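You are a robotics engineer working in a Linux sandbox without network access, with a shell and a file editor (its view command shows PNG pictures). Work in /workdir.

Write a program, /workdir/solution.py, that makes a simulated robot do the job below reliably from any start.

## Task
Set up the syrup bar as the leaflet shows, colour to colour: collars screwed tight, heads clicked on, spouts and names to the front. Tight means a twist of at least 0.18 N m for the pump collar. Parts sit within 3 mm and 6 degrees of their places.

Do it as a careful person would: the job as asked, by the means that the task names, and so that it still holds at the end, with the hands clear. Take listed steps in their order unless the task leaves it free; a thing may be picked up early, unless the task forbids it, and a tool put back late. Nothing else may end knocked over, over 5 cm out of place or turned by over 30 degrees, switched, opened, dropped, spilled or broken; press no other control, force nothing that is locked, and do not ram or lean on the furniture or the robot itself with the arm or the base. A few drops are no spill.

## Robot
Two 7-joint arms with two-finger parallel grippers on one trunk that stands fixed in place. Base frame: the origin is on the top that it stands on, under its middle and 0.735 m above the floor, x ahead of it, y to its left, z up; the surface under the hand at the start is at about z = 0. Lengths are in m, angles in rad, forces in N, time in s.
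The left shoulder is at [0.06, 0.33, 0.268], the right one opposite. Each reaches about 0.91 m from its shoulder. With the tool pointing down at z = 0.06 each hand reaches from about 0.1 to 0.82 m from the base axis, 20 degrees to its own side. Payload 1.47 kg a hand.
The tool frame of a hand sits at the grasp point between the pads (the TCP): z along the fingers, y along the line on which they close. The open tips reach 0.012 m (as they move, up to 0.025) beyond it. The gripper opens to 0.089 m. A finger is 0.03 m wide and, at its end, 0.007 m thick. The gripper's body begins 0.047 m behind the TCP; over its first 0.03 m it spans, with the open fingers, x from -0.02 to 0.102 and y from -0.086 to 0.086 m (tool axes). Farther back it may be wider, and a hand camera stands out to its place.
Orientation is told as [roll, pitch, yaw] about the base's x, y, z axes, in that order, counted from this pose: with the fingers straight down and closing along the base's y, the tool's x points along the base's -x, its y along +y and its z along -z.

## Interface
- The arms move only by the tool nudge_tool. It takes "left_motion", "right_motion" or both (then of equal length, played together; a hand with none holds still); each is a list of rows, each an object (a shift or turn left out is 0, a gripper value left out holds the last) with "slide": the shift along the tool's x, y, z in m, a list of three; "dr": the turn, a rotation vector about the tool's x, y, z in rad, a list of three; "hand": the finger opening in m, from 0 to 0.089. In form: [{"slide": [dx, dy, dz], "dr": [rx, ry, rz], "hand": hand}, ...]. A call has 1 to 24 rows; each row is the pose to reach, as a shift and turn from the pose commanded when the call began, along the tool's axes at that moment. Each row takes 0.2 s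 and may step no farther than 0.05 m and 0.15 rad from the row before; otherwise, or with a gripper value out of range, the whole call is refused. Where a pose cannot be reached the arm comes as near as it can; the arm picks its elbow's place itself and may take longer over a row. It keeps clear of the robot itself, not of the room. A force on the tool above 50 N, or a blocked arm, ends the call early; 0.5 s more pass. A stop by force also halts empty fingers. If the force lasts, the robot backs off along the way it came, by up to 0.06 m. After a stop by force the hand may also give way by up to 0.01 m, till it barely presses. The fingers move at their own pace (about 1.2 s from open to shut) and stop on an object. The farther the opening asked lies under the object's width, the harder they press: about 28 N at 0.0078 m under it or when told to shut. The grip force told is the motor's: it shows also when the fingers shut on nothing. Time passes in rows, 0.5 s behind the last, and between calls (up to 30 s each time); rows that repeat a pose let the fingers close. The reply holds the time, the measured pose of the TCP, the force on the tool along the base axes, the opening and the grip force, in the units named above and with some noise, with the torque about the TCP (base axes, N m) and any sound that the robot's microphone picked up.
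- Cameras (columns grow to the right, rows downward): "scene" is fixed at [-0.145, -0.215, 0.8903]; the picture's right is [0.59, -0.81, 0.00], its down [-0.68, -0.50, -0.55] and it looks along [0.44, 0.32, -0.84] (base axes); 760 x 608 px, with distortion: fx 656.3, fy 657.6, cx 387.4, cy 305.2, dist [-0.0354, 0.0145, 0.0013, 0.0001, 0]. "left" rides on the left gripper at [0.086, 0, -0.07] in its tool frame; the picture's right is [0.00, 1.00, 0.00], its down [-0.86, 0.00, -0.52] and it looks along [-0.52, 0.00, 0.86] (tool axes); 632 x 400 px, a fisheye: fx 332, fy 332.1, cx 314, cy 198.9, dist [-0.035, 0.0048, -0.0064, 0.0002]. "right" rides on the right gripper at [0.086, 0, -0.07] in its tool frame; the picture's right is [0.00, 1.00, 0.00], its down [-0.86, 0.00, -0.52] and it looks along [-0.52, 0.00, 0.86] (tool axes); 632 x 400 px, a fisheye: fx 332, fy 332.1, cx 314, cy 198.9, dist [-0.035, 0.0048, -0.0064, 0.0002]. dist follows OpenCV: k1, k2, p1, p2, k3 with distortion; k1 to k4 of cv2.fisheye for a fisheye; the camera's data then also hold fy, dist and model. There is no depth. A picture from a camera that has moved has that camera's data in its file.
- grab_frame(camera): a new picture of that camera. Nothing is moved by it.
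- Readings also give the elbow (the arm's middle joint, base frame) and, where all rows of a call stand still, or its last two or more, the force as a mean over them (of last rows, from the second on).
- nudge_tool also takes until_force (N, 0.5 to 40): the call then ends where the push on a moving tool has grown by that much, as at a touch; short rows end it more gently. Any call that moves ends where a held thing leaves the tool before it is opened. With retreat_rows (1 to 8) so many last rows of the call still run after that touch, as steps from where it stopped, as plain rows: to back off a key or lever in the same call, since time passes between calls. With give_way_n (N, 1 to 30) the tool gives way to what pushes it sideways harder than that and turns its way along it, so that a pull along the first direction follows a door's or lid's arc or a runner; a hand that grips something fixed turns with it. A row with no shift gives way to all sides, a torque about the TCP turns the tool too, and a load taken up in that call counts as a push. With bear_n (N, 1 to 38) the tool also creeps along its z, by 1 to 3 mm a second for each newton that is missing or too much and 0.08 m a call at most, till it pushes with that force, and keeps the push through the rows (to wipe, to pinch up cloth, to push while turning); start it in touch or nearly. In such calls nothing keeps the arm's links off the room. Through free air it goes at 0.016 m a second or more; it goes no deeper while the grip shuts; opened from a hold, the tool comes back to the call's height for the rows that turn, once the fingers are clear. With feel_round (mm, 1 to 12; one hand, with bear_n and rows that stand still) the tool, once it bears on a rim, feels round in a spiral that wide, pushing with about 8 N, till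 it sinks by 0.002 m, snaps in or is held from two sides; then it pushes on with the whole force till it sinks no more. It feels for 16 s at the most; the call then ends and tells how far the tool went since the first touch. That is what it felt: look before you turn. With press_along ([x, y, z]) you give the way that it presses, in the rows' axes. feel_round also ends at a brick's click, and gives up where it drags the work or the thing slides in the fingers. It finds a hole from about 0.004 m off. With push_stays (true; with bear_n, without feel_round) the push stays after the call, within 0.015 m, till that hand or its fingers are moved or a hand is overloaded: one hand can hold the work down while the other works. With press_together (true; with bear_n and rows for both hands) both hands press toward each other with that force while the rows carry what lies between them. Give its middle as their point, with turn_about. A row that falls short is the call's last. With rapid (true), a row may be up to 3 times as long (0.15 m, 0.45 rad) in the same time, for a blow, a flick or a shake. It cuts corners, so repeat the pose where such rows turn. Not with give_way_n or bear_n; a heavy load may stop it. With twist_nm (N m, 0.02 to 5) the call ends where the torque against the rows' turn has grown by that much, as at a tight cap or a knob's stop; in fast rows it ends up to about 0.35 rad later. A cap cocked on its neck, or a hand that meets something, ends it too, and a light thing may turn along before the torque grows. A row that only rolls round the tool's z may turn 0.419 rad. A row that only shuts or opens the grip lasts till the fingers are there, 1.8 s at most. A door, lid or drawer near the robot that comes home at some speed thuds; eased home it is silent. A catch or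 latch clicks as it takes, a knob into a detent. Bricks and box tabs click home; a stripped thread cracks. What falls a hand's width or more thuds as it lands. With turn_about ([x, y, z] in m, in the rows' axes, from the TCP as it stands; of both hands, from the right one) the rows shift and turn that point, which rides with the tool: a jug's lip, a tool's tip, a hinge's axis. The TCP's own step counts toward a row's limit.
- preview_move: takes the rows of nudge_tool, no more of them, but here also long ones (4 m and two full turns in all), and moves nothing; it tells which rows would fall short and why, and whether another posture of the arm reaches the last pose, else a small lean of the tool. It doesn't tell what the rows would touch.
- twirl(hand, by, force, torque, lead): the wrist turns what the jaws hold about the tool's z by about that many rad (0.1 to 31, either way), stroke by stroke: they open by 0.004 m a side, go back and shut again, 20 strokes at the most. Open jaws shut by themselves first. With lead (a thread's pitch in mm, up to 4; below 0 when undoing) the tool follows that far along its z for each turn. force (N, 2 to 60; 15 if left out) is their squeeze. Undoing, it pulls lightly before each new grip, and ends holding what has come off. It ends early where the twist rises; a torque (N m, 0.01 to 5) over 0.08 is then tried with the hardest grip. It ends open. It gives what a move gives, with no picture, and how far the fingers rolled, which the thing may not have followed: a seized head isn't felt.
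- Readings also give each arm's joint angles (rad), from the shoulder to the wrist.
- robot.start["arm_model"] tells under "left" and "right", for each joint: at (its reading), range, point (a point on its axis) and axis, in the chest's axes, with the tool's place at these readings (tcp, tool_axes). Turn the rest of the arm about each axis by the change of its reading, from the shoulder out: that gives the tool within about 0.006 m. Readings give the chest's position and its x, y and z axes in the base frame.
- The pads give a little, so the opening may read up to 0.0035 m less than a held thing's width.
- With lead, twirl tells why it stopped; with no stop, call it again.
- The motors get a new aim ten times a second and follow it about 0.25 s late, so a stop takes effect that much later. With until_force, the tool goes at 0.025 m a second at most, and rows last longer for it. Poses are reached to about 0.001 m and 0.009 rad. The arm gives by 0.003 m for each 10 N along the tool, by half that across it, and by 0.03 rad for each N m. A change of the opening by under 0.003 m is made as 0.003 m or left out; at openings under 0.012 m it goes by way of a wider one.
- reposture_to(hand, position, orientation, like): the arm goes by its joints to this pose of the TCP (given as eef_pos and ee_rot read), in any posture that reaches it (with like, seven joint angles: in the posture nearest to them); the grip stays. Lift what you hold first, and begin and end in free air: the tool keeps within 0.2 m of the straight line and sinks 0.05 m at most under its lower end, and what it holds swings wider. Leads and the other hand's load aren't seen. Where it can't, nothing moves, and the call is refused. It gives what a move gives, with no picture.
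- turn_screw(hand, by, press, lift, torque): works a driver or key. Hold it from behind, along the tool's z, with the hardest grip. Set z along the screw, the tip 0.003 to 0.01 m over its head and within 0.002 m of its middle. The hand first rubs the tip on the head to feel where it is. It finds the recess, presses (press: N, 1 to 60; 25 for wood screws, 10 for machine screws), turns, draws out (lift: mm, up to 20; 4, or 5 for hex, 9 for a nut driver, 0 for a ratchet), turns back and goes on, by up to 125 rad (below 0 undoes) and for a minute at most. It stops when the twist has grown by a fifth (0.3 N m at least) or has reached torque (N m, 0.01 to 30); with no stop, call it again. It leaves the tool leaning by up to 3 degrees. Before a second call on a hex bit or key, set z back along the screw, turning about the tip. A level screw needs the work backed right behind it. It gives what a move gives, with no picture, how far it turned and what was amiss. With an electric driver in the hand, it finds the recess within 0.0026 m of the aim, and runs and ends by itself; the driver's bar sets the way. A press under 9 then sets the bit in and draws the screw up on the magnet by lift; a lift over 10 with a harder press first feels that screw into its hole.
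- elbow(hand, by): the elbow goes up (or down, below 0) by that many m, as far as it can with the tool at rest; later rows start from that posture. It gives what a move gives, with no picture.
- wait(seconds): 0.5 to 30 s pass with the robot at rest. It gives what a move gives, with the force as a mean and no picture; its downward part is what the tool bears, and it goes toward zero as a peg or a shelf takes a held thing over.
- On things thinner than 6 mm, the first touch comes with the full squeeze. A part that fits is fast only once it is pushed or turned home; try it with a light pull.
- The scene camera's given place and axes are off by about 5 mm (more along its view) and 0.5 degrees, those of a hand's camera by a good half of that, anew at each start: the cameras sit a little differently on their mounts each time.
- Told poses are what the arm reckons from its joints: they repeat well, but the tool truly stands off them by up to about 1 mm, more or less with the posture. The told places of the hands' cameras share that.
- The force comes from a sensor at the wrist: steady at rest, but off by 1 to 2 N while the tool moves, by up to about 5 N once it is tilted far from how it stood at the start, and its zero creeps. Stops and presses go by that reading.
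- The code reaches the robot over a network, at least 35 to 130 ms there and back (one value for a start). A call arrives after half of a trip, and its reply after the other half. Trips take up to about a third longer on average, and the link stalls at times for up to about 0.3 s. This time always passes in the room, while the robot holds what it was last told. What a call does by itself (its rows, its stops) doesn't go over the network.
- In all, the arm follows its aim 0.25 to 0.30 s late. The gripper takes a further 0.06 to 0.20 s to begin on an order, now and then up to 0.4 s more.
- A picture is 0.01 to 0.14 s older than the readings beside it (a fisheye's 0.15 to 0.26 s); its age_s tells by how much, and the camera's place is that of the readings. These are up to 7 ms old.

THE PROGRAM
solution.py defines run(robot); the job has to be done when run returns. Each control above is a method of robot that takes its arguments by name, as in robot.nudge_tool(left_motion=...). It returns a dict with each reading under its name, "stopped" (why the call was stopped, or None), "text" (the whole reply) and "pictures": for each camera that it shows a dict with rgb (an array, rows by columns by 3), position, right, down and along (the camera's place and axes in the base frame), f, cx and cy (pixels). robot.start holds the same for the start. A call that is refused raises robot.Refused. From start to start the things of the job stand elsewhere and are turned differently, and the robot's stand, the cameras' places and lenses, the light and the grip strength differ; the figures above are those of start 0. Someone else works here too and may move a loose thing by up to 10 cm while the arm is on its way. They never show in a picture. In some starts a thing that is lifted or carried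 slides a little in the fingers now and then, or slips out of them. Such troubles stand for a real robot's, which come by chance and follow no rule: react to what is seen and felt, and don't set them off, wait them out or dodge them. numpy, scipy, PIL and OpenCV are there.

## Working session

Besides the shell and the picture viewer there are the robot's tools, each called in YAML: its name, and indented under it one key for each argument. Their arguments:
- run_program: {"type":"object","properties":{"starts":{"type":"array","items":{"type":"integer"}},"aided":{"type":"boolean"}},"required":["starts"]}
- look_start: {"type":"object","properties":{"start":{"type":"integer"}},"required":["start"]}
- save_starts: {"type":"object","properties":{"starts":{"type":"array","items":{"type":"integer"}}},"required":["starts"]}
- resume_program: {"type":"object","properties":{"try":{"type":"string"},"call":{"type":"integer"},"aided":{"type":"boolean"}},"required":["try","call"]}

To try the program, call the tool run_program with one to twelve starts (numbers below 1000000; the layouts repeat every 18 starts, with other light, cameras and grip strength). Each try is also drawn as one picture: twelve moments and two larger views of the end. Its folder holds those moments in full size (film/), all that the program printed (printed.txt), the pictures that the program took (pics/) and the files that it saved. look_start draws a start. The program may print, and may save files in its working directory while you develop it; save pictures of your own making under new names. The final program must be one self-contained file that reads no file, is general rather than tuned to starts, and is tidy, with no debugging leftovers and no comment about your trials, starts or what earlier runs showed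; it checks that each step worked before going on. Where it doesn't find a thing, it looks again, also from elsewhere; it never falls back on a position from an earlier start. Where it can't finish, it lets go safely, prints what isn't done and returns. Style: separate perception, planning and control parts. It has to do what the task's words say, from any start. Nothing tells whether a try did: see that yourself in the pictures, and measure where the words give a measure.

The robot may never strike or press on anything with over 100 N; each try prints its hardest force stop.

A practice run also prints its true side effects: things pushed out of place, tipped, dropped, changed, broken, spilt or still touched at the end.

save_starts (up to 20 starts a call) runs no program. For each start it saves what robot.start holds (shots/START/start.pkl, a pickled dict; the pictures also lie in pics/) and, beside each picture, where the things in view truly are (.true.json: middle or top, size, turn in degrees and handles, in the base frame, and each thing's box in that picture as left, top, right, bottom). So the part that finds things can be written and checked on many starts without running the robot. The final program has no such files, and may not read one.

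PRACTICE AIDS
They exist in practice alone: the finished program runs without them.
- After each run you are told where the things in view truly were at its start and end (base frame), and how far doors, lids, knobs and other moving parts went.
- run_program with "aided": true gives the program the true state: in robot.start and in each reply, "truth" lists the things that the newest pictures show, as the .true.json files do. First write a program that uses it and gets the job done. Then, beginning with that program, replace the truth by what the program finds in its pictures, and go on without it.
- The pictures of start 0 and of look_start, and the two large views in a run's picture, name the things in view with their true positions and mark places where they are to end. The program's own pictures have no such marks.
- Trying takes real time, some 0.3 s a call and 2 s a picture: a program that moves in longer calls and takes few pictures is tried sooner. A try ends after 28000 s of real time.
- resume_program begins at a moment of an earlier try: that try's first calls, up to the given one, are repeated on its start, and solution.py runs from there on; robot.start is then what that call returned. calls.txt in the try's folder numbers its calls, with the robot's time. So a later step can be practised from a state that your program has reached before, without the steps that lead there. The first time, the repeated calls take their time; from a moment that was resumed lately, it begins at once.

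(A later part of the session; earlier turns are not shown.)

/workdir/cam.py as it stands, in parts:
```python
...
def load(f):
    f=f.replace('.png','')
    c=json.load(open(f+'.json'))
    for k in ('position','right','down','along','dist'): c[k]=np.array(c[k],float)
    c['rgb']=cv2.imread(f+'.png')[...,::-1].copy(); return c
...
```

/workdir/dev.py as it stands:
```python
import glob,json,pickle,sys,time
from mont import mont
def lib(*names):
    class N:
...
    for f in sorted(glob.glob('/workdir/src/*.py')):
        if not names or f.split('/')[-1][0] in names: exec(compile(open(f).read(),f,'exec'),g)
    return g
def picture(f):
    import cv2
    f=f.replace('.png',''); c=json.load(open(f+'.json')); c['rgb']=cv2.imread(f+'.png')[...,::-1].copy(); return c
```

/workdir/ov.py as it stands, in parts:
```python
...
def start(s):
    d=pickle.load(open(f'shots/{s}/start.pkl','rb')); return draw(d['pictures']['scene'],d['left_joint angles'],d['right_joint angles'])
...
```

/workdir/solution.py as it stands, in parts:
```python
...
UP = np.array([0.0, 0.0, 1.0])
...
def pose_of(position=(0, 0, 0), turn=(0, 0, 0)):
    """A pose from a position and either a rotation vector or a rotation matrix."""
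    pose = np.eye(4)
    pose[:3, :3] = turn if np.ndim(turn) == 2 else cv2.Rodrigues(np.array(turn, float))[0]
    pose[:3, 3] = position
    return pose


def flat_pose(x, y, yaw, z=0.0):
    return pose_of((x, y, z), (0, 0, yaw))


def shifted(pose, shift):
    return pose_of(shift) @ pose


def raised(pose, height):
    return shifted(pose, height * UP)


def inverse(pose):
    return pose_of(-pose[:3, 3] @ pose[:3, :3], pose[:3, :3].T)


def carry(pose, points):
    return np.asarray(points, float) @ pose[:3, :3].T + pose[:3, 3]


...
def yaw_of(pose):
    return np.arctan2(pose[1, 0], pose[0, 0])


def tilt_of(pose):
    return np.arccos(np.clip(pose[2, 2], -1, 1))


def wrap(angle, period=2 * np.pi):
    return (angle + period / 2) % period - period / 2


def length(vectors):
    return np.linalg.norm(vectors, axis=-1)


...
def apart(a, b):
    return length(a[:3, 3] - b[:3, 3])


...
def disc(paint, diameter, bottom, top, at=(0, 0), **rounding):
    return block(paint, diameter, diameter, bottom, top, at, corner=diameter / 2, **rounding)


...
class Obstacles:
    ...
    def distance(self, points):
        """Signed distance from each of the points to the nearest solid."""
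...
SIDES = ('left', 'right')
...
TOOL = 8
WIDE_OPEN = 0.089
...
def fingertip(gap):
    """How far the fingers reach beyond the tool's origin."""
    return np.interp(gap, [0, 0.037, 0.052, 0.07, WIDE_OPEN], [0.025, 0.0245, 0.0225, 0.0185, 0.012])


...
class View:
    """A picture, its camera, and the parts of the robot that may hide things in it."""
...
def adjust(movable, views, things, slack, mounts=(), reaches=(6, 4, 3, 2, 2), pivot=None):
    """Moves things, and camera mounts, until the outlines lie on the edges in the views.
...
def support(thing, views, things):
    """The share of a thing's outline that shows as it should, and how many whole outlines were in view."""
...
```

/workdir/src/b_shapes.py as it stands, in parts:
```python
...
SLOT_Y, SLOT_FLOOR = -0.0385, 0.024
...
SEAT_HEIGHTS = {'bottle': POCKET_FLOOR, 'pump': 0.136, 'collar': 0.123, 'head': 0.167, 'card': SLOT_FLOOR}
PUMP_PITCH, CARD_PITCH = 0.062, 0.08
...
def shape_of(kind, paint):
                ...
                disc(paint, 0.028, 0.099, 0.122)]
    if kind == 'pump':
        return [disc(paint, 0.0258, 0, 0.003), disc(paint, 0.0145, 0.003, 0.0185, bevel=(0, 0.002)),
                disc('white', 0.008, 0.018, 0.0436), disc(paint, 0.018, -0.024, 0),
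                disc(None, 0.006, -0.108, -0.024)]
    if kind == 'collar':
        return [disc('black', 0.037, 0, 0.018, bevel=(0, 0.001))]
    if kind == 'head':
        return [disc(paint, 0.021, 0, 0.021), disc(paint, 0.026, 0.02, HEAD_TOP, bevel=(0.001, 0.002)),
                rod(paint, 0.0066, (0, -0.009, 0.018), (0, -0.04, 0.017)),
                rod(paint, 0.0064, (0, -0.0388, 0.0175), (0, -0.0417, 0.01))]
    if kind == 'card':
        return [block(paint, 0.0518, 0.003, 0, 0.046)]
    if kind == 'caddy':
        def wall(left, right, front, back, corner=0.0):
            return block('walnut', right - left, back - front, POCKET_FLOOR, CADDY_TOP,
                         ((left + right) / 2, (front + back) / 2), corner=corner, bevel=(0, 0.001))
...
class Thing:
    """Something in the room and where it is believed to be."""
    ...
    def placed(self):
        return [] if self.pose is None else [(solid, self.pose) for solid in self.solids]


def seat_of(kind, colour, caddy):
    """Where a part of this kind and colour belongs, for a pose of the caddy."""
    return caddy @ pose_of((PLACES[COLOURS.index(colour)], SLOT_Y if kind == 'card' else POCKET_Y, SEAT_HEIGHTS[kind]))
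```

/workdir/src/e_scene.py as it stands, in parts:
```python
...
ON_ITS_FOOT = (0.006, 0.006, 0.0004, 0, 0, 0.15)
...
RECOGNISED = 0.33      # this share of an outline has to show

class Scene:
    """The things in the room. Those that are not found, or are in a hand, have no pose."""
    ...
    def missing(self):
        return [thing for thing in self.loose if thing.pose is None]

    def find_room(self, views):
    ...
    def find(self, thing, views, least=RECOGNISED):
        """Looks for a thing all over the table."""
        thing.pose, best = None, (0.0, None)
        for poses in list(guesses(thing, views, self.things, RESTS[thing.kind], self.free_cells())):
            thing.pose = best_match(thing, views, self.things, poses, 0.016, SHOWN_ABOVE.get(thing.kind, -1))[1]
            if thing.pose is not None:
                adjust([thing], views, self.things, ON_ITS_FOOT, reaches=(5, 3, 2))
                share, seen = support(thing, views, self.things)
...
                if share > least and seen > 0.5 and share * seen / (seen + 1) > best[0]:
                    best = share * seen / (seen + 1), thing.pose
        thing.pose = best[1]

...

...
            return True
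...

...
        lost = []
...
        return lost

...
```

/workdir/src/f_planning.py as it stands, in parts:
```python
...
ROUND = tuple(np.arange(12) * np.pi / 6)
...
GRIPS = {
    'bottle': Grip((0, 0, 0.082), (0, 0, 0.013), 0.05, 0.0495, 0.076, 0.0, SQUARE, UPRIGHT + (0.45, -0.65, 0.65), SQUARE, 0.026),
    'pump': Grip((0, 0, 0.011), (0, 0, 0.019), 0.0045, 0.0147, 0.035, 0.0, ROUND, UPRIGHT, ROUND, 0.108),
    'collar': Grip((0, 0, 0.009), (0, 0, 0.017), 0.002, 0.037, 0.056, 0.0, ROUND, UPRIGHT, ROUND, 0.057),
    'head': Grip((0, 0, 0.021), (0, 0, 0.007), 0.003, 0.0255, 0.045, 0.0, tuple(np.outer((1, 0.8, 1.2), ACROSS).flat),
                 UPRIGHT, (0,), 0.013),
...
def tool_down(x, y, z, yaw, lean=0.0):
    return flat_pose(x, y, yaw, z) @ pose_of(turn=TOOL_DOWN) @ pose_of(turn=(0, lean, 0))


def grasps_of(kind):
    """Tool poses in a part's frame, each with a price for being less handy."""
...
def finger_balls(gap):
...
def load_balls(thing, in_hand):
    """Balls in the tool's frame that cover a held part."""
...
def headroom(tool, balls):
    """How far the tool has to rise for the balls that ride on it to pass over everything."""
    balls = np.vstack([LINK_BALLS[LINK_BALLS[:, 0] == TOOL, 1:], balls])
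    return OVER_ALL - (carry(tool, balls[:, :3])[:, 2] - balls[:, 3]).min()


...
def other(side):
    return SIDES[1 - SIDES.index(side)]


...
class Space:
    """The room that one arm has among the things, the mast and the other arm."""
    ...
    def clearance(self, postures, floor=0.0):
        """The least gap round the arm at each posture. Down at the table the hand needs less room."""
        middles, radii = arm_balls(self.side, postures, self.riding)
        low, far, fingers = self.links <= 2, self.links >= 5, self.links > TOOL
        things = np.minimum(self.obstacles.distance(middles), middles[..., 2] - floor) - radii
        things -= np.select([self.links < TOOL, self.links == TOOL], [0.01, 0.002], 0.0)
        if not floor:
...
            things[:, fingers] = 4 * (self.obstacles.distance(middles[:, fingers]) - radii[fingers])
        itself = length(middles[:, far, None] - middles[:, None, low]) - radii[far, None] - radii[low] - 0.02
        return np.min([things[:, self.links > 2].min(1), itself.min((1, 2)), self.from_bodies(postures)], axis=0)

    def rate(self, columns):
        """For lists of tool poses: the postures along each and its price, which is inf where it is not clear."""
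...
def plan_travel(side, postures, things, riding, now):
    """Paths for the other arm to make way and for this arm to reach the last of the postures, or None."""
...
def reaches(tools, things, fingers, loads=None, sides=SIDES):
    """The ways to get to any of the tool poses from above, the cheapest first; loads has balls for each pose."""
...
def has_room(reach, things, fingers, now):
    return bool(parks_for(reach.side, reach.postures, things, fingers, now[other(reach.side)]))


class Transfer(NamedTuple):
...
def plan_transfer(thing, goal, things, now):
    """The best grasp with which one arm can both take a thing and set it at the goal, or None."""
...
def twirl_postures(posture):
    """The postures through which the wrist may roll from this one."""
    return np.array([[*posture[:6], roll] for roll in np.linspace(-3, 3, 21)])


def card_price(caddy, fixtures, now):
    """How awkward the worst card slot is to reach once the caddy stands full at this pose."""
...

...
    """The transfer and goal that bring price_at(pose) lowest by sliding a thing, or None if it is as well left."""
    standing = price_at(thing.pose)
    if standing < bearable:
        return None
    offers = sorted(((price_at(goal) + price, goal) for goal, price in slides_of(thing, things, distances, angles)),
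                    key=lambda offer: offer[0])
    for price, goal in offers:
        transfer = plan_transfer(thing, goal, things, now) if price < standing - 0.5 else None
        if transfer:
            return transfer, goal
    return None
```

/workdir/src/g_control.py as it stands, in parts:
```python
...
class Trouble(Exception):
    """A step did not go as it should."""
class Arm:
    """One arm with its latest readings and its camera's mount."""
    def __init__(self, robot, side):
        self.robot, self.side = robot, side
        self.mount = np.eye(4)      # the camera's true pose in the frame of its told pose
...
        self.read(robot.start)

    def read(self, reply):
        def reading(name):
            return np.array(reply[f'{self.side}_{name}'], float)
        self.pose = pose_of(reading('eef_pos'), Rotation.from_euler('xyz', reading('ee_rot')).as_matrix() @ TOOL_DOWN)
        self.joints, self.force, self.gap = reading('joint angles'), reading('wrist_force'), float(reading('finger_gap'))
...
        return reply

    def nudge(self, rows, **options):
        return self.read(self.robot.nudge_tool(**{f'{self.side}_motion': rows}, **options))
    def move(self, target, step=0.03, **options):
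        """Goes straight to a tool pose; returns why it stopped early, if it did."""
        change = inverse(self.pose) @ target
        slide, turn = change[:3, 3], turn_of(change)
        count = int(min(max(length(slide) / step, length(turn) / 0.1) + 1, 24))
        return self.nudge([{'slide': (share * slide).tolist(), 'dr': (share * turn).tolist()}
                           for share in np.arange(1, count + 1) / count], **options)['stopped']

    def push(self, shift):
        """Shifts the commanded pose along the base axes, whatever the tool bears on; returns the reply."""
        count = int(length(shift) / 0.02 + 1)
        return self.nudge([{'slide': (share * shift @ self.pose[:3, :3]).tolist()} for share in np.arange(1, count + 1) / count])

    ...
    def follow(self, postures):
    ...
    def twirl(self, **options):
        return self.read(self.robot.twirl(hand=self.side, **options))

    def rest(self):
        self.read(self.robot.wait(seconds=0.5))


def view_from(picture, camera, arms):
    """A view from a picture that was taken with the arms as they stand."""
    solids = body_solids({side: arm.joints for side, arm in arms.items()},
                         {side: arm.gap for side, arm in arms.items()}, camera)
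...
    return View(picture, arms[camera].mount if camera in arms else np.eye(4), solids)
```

```bash
cd /workdir; wc -l src/*; python3 - <<'E'
p='src/f_planning.py'; s=open(p).read()
s=s.replace('''        if not floor:
            things[:, fingers] = 4 * (self.obstacles.distance(middles[:, fingers]) - radii[fingers])
''','''        if not floor:
            things[:, self.links == TOOL] *= 1.6
            things[:, fingers] = 4 * (self.obstacles.distance(middles[:, fingers]) - radii[fingers])
''').replace("Down at the table the fingers need less room.","Down at the table the hand needs less room.")
s=s.replace("AWKWARD = 1.6           # a price from which it pays to make room first\n","")
s=s.replace("def plan_slide(thing, things, now, price_at, distances, angles):","def plan_slide(thing, things, now, price_at, bearable, distances, angles):").replace("standing < AWKWARD","standing < bearable")
open(p,'w').write(s)

p='src/e_scene.py'; s=open(p).read()
s=s.replace("                thing.score = share, seen\n","                thing.score = share, seen  #D\n")
s=s.replace("RECOGNISED = 0.33","NEARLY_KNOWN = (0.003, 0.003, 0.0007, 0, 0, 0.08)\nIN_THE_FINGERS = (0.002, 0.0008, 0.003, 0.01, 0.08, 0.04)\nRECOGNISED = 0.33")
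s+='''
    def refit(self, body, views, slack=NEARLY_KNOWN):
        """Fits things that stand together to close views; tells whether the newest view still shows them."""
        before = [thing.pose for thing in body]
        adjust(body, views, self.things, slack, reaches=(9, 6, 4, 3, 2, 2), pivot=pose_of(body[0].pose[:3, 3]))
        shares, seen = np.array([support(thing, views[-1:], self.things) for thing in body]).T
        DBG.fit(body, views, shares, seen)  #D
        if seen.max() > 0.25 and shares @ seen > RECOGNISED * seen.sum():
            return True
        for thing, pose in zip(body, before):
            thing.pose = pose
        return seen.max() <= 0.25

    def gone(self, things, view):
        """Those of the things that the view should show well and doesn't."""
        lost = []
        for thing in things:
            before = thing.pose
            adjust([thing], [view], self.things, NEARLY_KNOWN, reaches=(6, 3))
            share, seen = support(thing, [view], self.things)
            thing.pose = before
            if seen > 0.6 and share < 0.5 * RECOGNISED:
                lost.append(thing)
        return lost

    def fit_in_hand(self, part, in_hand, tool, view):
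        """The pose in the tool's frame at which the view shows a held part, or None."""
        part.pose = tool @ in_hand
        adjust([part], [view], self.things, IN_THE_FINGERS, reaches=(12, 9, 6, 4, 3, 2, 2),
               pivot=tool @ pose_of(GRIPS[part.kind].pad))
        share, seen = support(part, [view], self.things)
        DBG.fit([part], [view], [share], [seen], 'held')  #D
        view.robot_solids = view.robot_solids + part.placed()
        in_hand, part.pose = inverse(tool) @ part.pose, None
        return in_hand if share > RECOGNISED and seen > 0.1 else None
'''
open(p,'w').write(s)
E
cat > src/h_job.py <<'E'


# ======================================================================================
# The job
# ======================================================================================

# Where the hands look round from: side, the tool's x, y, z, and the direction from it to its camera.
LOOKOUTS = (('left', 0.36, 0.2, 0.4, 0.0), ('right', 0.36, -0.2, 0.4, 0.0), ('left', 0.3, 0.25, 0.38, -1.6),
            ('left', 0.33, 0.33, 0.36, -2.1), ('left', 0.36, 0.45, 0.38, 0.3), ('left', 0.24, 0.42, 0.36, 1.6),
            ('left', 0.3, 0.1, 0.28, -0.6), ('right', 0.3, -0.25, 0.36, -1.3), ('right', 0.25, -0.1, 0.3, 2.8),
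            ('right', 0.3, 0.05, 0.36, 1.4), ('right', 0.33, 0.05, 0.28, 0.2))
BENEATH = {'bottle': (), 'pump': ('bottle',), 'collar': ('pump', 'bottle'), 'head': ('pump', 'collar', 'bottle'), 'card': ()}
# The force with which a part is set on its seat, and how far above it it may then stand.
SETTING = {'bottle': (6, 0.004), 'pump': (5, 0.004), 'collar': (4, 0.009), 'head': (11, 0.0098), 'card': (4, 0.004)}
AIM_OFFSETS = 0.001 * np.array([(0, 0), (0, 0), (1, 0), (-1, 0), (0, 1), (0, -1), (1.4, 1.4), (-1.4, -1.4), (1.4, -1.4), (-1.4, 1.4)])
TWIST = 0.25
GUARD = 9               # N; ends a move that should touch nothing
TROUBLES_PER_STEP = 10


class Job:
    def __init__(self, robot):
        self.robot, self.scene = robot, Scene()
        self.arms = {side: Arm(robot, side) for side in SIDES}
        self.seated, self.done = set(), set()

    # ---- getting about

    def now(self):
        return {side: arm.joints for side, arm in self.arms.items()}

    def others(self, thing):
        return [each for each in self.scene.things if each is not thing]

    def riding(self, arm):
        return finger_balls(arm.gap) + (load_balls(arm.load, arm.in_hand) if arm.load else [])

    def rise(self, arm):
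        height = headroom(arm.pose, self.riding(arm))
        if height > 0.004:
            self.go(arm, raised(arm.pose, height))

    def go(self, arm, target, **options):
        stopped = arm.move(target, **options)
        if stopped or apart(arm.pose, target) > 0.008:
            raise Trouble(f'the {arm.side} hand did not get through: {stopped or "out of reach"}')

    def travel(self, arm, postures):
        """Goes to the last of the postures, with the other arm clear of all of them."""
        self.rise(arm)
        paths = plan_travel(arm.side, postures, self.scene.things, self.riding(arm), self.now())
        if paths is None:
            raise Trouble(f'the {arm.side} arm has no clear way')
        self.arms[other(arm.side)].follow(paths[0])
        arm.follow(paths[1])

    def check_column(self, arm, thing, tool, opening):
        if not reaches([tool], self.others(thing), finger_balls(opening), sides=[arm.side]):
            raise Trouble(f'there is no room for the hand at the {thing}')

    # ---- looking

    def look(self, arm):
        arm.rest()
        return view_from(self.robot.grab_frame(camera=arm.side)['pictures'][arm.side], arm.side, self.arms)

    def look_from(self, side, x, y, z, bearing):
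        """The view from a high place, in a list that is empty if the hand can't go there."""
        arm = self.arms[side]
        postures, price = Space(side, self.scene.things, self.riding(arm)).rate([[tool_down(x, y, z, bearing + np.pi)]])
        if np.isinf(price[0]) or not plan_travel(side, postures[0], self.scene.things, self.riding(arm), self.now()):
            return []
        self.travel(arm, postures[0])
        return [self.look(arm)]

    def survey(self):
        scene = self.scene
        views = [view_from(picture, camera, self.arms) for camera, picture in self.robot.start['pictures'].items()]
        scene.find_room(views)
        for arm in self.arms.values():
            self.go(arm, raised(arm.pose, max(0.36 - arm.pose[2, 3], 0.01)))
        for lookout in LOOKOUTS:
            views += self.look_from(*lookout)
            scene.find_room(views)
        scene.survey([view for view in views if view.fisheye], [arm.mount for arm in self.arms.values()])
        scene.find_room([view for view in views if view.fisheye])
        DBG.survey(self)  #D

    def search(self):
        """Looks round until nothing is missing."""
        views = []
        for arm in self.arms.values():
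            self.rise(arm)
        for lookout in LOOKOUTS:
            lost = [thing for thing in self.scene.missing() if all(thing is not arm.load for arm in self.arms.values())]
            if not lost:
                return
            views += self.look_from(*lookout)
            for thing in lost if len(views) > 1 else ():
                self.scene.find(thing, views, 0.45)

    def inspect(self, arm, body, views):
        """Adds a view, and refits what the hand holds and the things that it is about to meet."""
        scene, view = self.scene, self.look(arm)
        views.append(view)
        if arm.load:
            in_hand = scene.fit_in_hand(arm.load, arm.in_hand, arm.pose, view)
            if in_hand is None:
                raise Trouble(f'the {arm.load} is not seen in the hand')
            arm.in_hand = in_hand
        near = [thing for thing in scene.loose if thing.pose is not None and thing not in body
                and length((thing.pose - arm.pose)[:2, 3]) < 0.25]
        lost = scene.gone(near, view) + ([] if not body or scene.refit(body, views) else body)
        for thing in lost:
            thing.pose = None
            self.seated.discard(thing)
            self.done.discard(thing)
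        if lost:
            raise Trouble('not where it was: ' + ', '.join(map(str, lost)))

    # ---- handling

    def take(self, transfer):
        """Closes a hand on a thing, looking at it again on the way down."""
        thing, grasp, arm = transfer.thing, transfer.grasp, self.arms[transfer.pick.side]
        grip, views = GRIPS[thing.kind], []
        body = [thing] if thing in self.scene.loose else []
        if abs(arm.gap - grip.opening) > 0.003:
            self.rise(arm)
            arm.grip(grip.opening)
        self.travel(arm, transfer.pick.postures)
        top = np.vstack([solid.corners for solid in thing.solids])[:, 2].max()
        for height in (top - grasp[2, 3] + fingertip(grip.opening) + 0.015, 0.0):
            self.inspect(arm, body, views)
            self.check_column(arm, thing, thing.pose @ grasp, grip.opening)
            self.go(arm, raised(thing.pose @ grasp, height), step=0.02 if height else 0.003, until_force=GUARD if height else 5)
        self.inspect(arm, body, views)
        if apart(arm.pose, thing.pose @ grasp) > 0.004:
            raise Trouble(f'the {thing} is not between the fingers')
        arm.grip(grip.squeeze)
        DBG.note('took', thing, arm)  #D
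        if abs(arm.gap - grip.width) > 0.003:
            raise Trouble(f'the fingers did not close on the {thing}')
        return arm

    def release(self, arm, opening):
        arm.grip(opening)
        arm.load = None
        self.go(arm, raised(arm.pose, 0.03), step=0.01)

    def pick(self, transfer):
        part, arm = transfer.thing, self.take(transfer)
        in_hand = inverse(arm.pose) @ part.pose
        pinch = carry(in_hand, GRIPS[part.kind].pinch)
        arm.load, arm.in_hand, part.pose = part, shifted(in_hand, (0, -pinch[1], 0)), None
        self.go(arm, raised(arm.pose, 0.03), step=0.006)
        self.rise(arm)

    def supports(self, part):
        return [self.scene.parts[kind][part.colour] for kind in BENEATH[part.kind]] or [self.scene.caddy]

    def seat(self, part):
        """Where a part belongs: squared to the caddy, and in line with the parts beneath it."""
        seat, beneath = seat_of(part.kind, part.colour, self.scene.caddy.pose), self.supports(part)[0]
        if beneath.kind in SEAT_HEIGHTS:
            seat[:3, 3] = beneath.pose[:3, 3] + (SEAT_HEIGHTS[part.kind] - SEAT_HEIGHTS[beneath.kind]) * UP
        return seat

    def put(self, arm):
        """Sets the held part on its seat, and keeps hold of it."""
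        part, views = arm.load, []
        grip, (force, allowed) = GRIPS[part.kind], SETTING[part.kind]

        def tool_for(fit):
            return self.seat(part) @ flat_pose(0, 0, fit) @ inverse(arm.in_hand)

        fingers = finger_balls(grip.opening)
        ways = reaches([tool_for(fit) for fit in grip.fits], self.scene.things, fingers,
                       [load_balls(part, arm.in_hand)] * len(grip.fits), [arm.side])
        way = next((way for way in ways if has_room(way, self.scene.things, fingers, self.now())), None)
        if way is None:
            raise Trouble(f'the {part} cannot be brought to its place as it is held')
        fit = grip.fits[way.choice]
        self.travel(arm, way.postures)
        self.inspect(arm, self.supports(part), views)
        self.go(arm, raised(tool_for(fit), grip.entry + 0.008), step=0.02, until_force=GUARD)
        for offset in AIM_OFFSETS:
            self.inspect(arm, self.supports(part), views)
            aim = shifted(tool_for(fit), self.scene.caddy.pose[:3, :2] @ offset)
            self.go(arm, raised(aim, grip.entry + 0.004), step=0.002)
            DBG.note('over', part, arm)  #D
            stopped = None
            for height in (0.03, -0.005) if grip.entry > 0.04 else (-0.005,):
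                stopped = stopped or arm.move(raised(aim, height - force * 0.0006), step=0.004 if height > 0 else 0.0015, until_force=force)
            short = arm.pose[2, 3] - aim[2, 3]
            DBG.note(f'down {short * 1000:.1f} {bool(stopped)}', part, arm)  #D
            if abs(arm.gap - grip.width) > 0.003:
                raise Trouble(f'the {part} has left the fingers')
            if stopped and short < allowed:
                part.pose = raised(self.seat(part) @ flat_pose(0, 0, fit), max(short, 0) if allowed > 0.005 else 0)
                self.seated.add(part)
                return
            self.go(arm, raised(aim, grip.entry + 0.008), step=0.01)
            views = views[:1]
        raise Trouble(f'the {part} does not go in')

    def tighten(self, collar, arm):
        """Screws a collar down, with the hand that holds it if that can turn there."""
        grip, things = GRIPS['collar'], self.others(collar)
        fingers, grasps = finger_balls(grip.opening), [grasp for grasp, price in grasps_of('collar') if not price]

        def can_turn(side, posture, idle=None):
            return Space(side, things, fingers, idle).clearance(twirl_postures(posture)).min() > 0.004

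        if arm and not (arm.pose[2, 2] < -0.999 and can_turn(arm.side, arm.joints, self.now()[other(arm.side)])):
            arm = self.release(arm, grip.opening)
        if arm is None:
            ways = reaches([collar.pose @ grasp for grasp in grasps], things, fingers)
            way = next((way for way in ways if can_turn(way.side, way.postures[0])), None)
            if way is None:
                raise Trouble(f'no hand can turn at the {collar}')
            way = way._replace(postures=np.vstack([twirl_postures(way.postures[0]), way.postures]))
            arm = self.take(Transfer(0, collar, grasps[way.choice], way, way))
        reply = arm.twirl(by=20, force=20, torque=TWIST, lead=3)
        DBG.note(f'twirl {reply["stopped"]} {reply.get("fingers rolled")} {reply.get("heard")}', collar, arm)  #D
        self.release(arm, grip.opening)
        collar.pose = self.seat(collar)
        if 'twist' not in str(reply['stopped']):
            raise Trouble(f'the {collar} did not come tight')
        return arm

    def click(self, head, arm):
        """Presses a head home with the shut fingertips."""
        if arm:
            self.release(arm, GRIPS['head'].opening)
        pressing = [self.seat(head) @ tool_down(0, 0, HEAD_TOP + fingertip(0), yaw) for yaw in ROUND]
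        things = self.others(head)
        ways = [way for way in reaches(pressing, things, finger_balls(0)) if has_room(way, things, finger_balls(0), self.now())]
        if not ways:
            raise Trouble(f'no hand can press the {head}')
        way = min(ways, key=lambda way: way.price + 0.2 * np.abs(way.postures[0] - self.now()[way.side]).max())
        arm, home = self.arms[way.side], pressing[way.choice]
        self.rise(arm)
        arm.grip(0)
        self.travel(arm, way.postures)
        self.go(arm, raised(home, 0.016), step=0.01, until_force=GUARD)
        arm.rest()
        idle = arm.force
        arm.move(home, step=0.0015, until_force=4)
        pushed, clicked = np.zeros(3), False
        while not clicked and (arm.force - idle)[2] < 40 and pushed[2] > -0.06:
            step = 0.0002 * (arm.force - idle) * [1, 1, 0] - 0.003 * UP
            reply = arm.push(step)
            pushed += step
            clicked = bool(reply.get('heard'))
            DBG.note(f'press {reply.get("heard")}', head, arm, clicked)  #D
            if reply['stopped']:
                break
        arm.push(0.01 * UP - pushed)
        if not clicked:
            raise Trouble(f'the {head} did not click')
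        head.pose = self.seat(head)
        return arm

    def verify(self, part, arm):
        """Looks whether a part sits in its place."""
        views = []
        arm.grip(max(arm.gap, 0.07)) if part.kind == 'head' else None
        view = self.look(arm)
        if not self.scene.refit([part], [view], ON_ITS_SEAT):
            part.pose = None
            self.seated.discard(part)
            raise Trouble(f'the {part} is not seen in its place')
        error = inverse(self.seat(part)) @ part.pose
        DBG.note(f'verify {(error[:3, 3] * 1000).round(1)} {np.degrees(wrap(yaw_of(error), np.pi / 2)):.1f}', part, arm)  #D
        if part.kind != 'bottle':
            part.pose = self.seat(part)
        self.done.add(part)

    def advance(self, parts):
        """Brings one of the parts to its place and fastens it."""
        self.search()
        arm = next((arm for arm in self.arms.values() if arm.load), None)
        part = arm.load if arm else next((part for part in parts if part in self.seated), None)
        if part is None:
            transfers = [plan_transfer(part, self.seat(part), self.scene.things, self.now()) for part in parts if part.pose is not None]
            if not any(transfers):
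                raise Trouble('out of sight or reach: ' + ', '.join(map(str, parts)))
            transfer = min(filter(None, transfers), key=lambda transfer: transfer.price)
            part, arm = transfer.thing, self.arms[transfer.pick.side]
            self.pick(transfer)
        if part not in self.seated:
            self.put(arm)
        if part.kind == 'collar':
            arm = self.tighten(part, arm)
        elif part.kind == 'head':
            arm = self.click(part, arm)
        else:
            self.release(arm, GRIPS[part.kind].opening)
        self.verify(part, arm)

    def recover(self):
        for arm in self.arms.values():
            arm.rest()
            if arm.load and abs(arm.gap - GRIPS[arm.load.kind].width) > 0.003:
                arm.load = None
            if not arm.load and headroom(arm.pose, self.riding(arm)) > 0.004:
                arm.grip(min(arm.gap + 0.015, WIDE_OPEN))
            self.rise(arm)

    def step(self, kind):
        for _ in range(3 + TROUBLES_PER_STEP):
            parts = [part for part in self.scene.parts[kind].values() if part not in self.done]
            if not parts:
                return
            try:
                self.advance(parts)
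            except Trouble as trouble:
                print(f'Trying again: {trouble}')
                DBG.trouble(self)  #D
                self.recover()
        raise Trouble(f'the {kind}s could not be finished')

    def slide(self, transfer, goal):
        """Drags a heavy or bulky thing over the table."""
        thing = transfer.thing
        self.travel(self.arms[transfer.pick.side], np.vstack([transfer.put.postures, transfer.pick.postures]))
        arm = self.take(transfer)
        in_hand = inverse(arm.pose) @ thing.pose
        arm.move(goal @ inverse(in_hand), step=0.006)
        thing.pose = arm.pose @ in_hand
        thing.pose = flat_pose(*thing.pose[:2, 3], yaw_of(thing.pose))
        DBG.note('slid', thing, arm)  #D
        self.release(arm, GRIPS[thing.kind].opening)
        self.rise(arm)
        if thing in self.scene.loose:
            self.scene.find(thing, [self.look(arm)])

    def work(self):
        scene = self.scene
        self.survey()
        self.search()
        fixed = [thing for thing in scene.fixtures if thing is not scene.rack]
        plan = plan_slide(scene.caddy, scene.things, self.now(), lambda pose: card_price(pose, fixed, self.now()),
                          2.6, (0, 0.04, 0.07), (0, -0.25, 0.25, -0.45, 0.45))
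        if plan:
            self.slide(*plan)
        for kind in ('bottle', 'pump', 'collar', 'head'):
            self.step(kind)
        home = scene.rack.pose
        plan = plan_slide(scene.rack, scene.things, self.now(), lambda pose: card_price(
            scene.caddy.pose, fixed + [Thing('rack', None, pose)], self.now()), 1.8, (0.04, 0.08, 0.12), (0,))
        if plan:
            self.slide(*plan)
        self.step('card')
        if plan:
            self.slide(plan_transfer(scene.rack, home, scene.things, self.now()), home)
        for arm in self.arms.values():
            self.rise(arm)


def run(robot):
    job = Job(robot)
    DBG.job = job  #D
    try:
        job.work()
    except (Trouble, robot.Refused) as trouble:
        print(f'Stopped: {trouble}')
    DBG.end()  #D
E
python3 - <<'E'
p='/workdir/src/g_control.py'; s=open(p).read()
s=s.replace("        self.read(robot.start)\n","        self.load = self.in_hand = None\n        self.read(robot.start)\n",1)
s=s.replace("    return View(picture, arms[camera].mount if camera in arms else np.eye(4), solids)","    DBG.picture(picture, camera, arms)  #D\n    return View(picture, arms[camera].mount if camera in arms else np.eye(4), solids)")
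s=s.replace("        return reply\n\n    def nudge","        DBG.reply(reply)  #D\n        return reply\n\n    def nudge")
open(p,'w').write(s)
p='/workdir/src/b_shapes.py'; s=open(p).read()
s=s.replace("CADDY_TOP = 0.04\n","CADDY_TOP, HEAD_TOP = 0.04, 0.0238\n").replace("disc(paint, 0.026, 0.02, 0.0238,","disc(paint, 0.026, 0.02, HEAD_TOP,")
open(p,'w').write(s)
p='/workdir/src/e_scene.py'; s=open(p).read()
s=s.replace("IN_THE_FINGERS =","ON_ITS_SEAT = (0.002, 0.002, 0.003, 0, 0, 0.08)\nIN_THE_FINGERS =")
open(p,'w').write(s)
E
cat > dbg.py <<'E'
import pickle, time, traceback
class DBG:
    job=None; lines=[]; n=0; t=0; truth=[]; events=[]; t0=time.time(); stopped=None; STOP=99
    @classmethod
    def say(c,*a):
        c.lines.append(f'{c.t:5.0f} p{c.n-1:<3d} '+' '.join(map(str,a))); open('log.txt','a').write(c.lines[-1]+'\n')
    @classmethod
    def reply(c,r):
        c.t=r.get('time',c.t)
        if r.get('truth'): c.truth=r['truth']
        odd={k:v for k,v in r.items() if k=='heard' or 'leant' in k or 'reach' in k or 'short' in k}
        if odd or (r.get('stopped') and 'grown' not in r['stopped']): c.say('   reply',r.get('stopped'),odd)
    @classmethod
    def picture(c,p,cam,arms):
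        q=dict(p); q['rgb']=cv2.imencode('.png',np.ascontiguousarray(p['rgb']))[1]
        j=c.job; st=[(t.kind,t.colour,t.pose) for t in j.scene.things] if j else []
        pickle.dump(dict(n=c.n,cam=cam,pic=q,q={h:a.joints for h,a in arms.items()},gaps={h:a.gap for h,a in arms.items()},tools={h:a.pose for h,a in arms.items()},
            mounts={h:a.mount.copy() for h,a in arms.items()},things=st,load={h:(a.load.kind,a.load.colour,a.in_hand) for h,a in arms.items() if a.load}),open('views.pkl','ab')); c.n+=1
    @classmethod
    def true_of(c,t,pose):
        out=[]
        for o in c.truth:
            if o['name'].split()[-1]==t.kind and (t.kind in('collar','caddy') or o['name'].startswith(t.colour)):
                mid={'bottle':(0,0,.061),'pump':(0,0,-.032),'collar':(0,0,.009),'head':(0,-.016,.012),'card':(0,0,.023),'caddy':(0,0,.02)}[t.kind]
                out.append((carry(pose,mid)-o['centre'])*1000)
        return ' err '+str(min(out,key=length).round(1)) if out else ''
    @classmethod
    def fit(c,body,views,shares,seen,tag='fit'):
        c.say('  ',tag,'; '.join(f'{t} {a:.2f}/{b:.2f}' for t,a,b in zip(body,shares,seen)),(body[0].pose[:3,3]*1000).round(1),f'{np.degrees(yaw_of(body[0].pose)):.1f} {np.degrees(tilt_of(body[0].pose)):.1f}',c.true_of(body[0],body[0].pose))
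    @classmethod
    def note(c,what,t,arm,show=True):
        c.say(what if show else '   '+what,t,arm.side[0],(arm.pose[:3,3]*1000).round(1),'F',arm.force,'gap',arm.gap,'q',arm.joints.round(1))
    @classmethod
    def survey(c,j):
        c.say('survey',[str(t) for t in j.scene.missing()],[(a.mount[:3,3]*1000).round(1) for a in j.arms.values()])
    @classmethod
    def trouble(c,j):
        c.say('TROUBLE',traceback.format_exc().strip().split('\n')[-1]); c.STOP-=1
        if c.STOP<=0: raise Trouble('debug stop')
    @classmethod
    def end(c): print('done',len(c.job.done),'pictures',c.n,'cpu %.0f'%time.process_time())
np.set_printoptions(suppress=True,linewidth=200)
E
cat > build.py <<'E'
import glob,sys
src=''.join(open(f).read() for f in sorted(glob.glob('/workdir/src/*.py')))
if not sys.argv[1:]: src=''.join(l for l in src.splitlines(True) if not l.rstrip().endswith('#D'))
for f in sys.argv[1:]: src+='\n\n'+(open(f).read() if f.endswith('.py') else f+'\n')
open('/workdir/solution.py','w').write(src); compile(src,'solution.py','exec'); print(src.count('\n'),'lines')
E
python3 - <<'E'
s=open('/workdir/dev.py').read()
s=s.replace("    g={}\n","    class N:\n        def __getattr__(s,k): return lambda *a,**k:None\n    g={'DBG':N()}\n")
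open('/workdir/dev.py','w').write(s)
E
python3 build.py dbg.py 'DBG.STOP=4'; python3 -m pyflakes solution.py 2>&1 | head
```

```text
  149 src/a_geometry.py
   77 src/b_shapes.py
  130 src/c_arm.py
  320 src/d_vision.py
   80 src/e_scene.py
  271 src/f_planning.py
   65 src/g_control.py
 1092 total
1549 lines
python3.13: No module named pyflakes
```

run_program:
  starts: [16]
  aided: true

```text
start 16: the program ran to its end; ended at 373 s after 220 calls; force stops 0; side effects: syrup pump2 is still touched; picture: runs/015_start16/film.png
truly, at the start (base frame, m): syrup caddy middle [0.347, 0.163, 0.02], turned -88.0 degrees; yellow syrup bottle middle [0.318, 0.468, 0.061], turned -37.0 degrees; yellow syrup pump middle [0.429, 0.349, 0.088], turned -120.0 degrees; yellow name card middle [0.428, -0.124, 0.028], turned -103.0 degrees; red syrup bottle middle [0.233, 0.477, 0.061], turned -43.0 degrees; red syrup pump middle [0.491, 0.456, 0.088], turned -120.0 degrees; red name card middle [0.41, -0.202, 0.028], turned -103.0 degrees; green syrup bottle middle [0.205, 0.201, 0.061], turned -159.0 degrees; green syrup pump middle [0.46, 0.402, 0.088], turned -120.0 degrees; green name card middle [0.445, -0.046, 0.028], turned -103.0 degrees; pump collar middle [0.163, 0.014, 0.009], turned -69.0 degrees; yellow pump head middle [0.293, -0.159, 0.012], turned -75.0 degrees; pump collar middle [0.17, -0.052, 0.009], turned -10.0 degrees; red pump head middle [0.331, -0.031, 0.012], turned -115.0 degrees; pump collar middle [0.214, -0.192, 0.009], turned -121.0 degrees; green pump head middle [0.235, -0.073, 0.012], turned -119.0 degrees
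truly, at the end (base frame, m): syrup caddy middle [0.347, 0.163, 0.02], turned -88.0 degrees; yellow syrup bottle middle [0.363, 0.245, 0.075], turned -88.0 degrees; yellow syrup pump middle [0.429, 0.349, 0.088], turned -120.0 degrees; yellow name card middle [0.428, -0.124, 0.028], turned -103.0 degrees; red syrup bottle middle [0.365, 0.164, 0.075], turned -178.0 degrees; red syrup pump middle [0.491, 0.456, 0.088], turned -120.0 degrees; red name card middle [0.41, -0.202, 0.028], turned -103.0 degrees; green syrup bottle middle [0.366, 0.085, 0.075], turned -178.0 degrees; green syrup pump middle [0.36, 0.086, 0.217], turned -148.0 degrees; green name card middle [0.445, -0.046, 0.028], turned -103.0 degrees; pump collar middle [0.163, 0.014, 0.009], turned -69.0 degrees; yellow pump head middle [0.293, -0.159, 0.012], turned -75.0 degrees; pump collar middle [0.17, -0.052, 0.009], turned -10.0 degrees; red pump head middle [0.331, -0.031, 0.012], turned -115.0 degrees; pump collar middle [0.214, -0.192, 0.009], turned -121.0 degrees; green pump head middle [0.235, -0.073, 0.012], turned -119.0 degrees
Trying again: the green pump is not seen in the hand
Trying again: the green pump does not go in
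Trying again: the green pump is not seen in the hand
Trying again: the green pump is not seen in the hand
Stopped: debug stop
done 3 pictures 52 cpu 42
```

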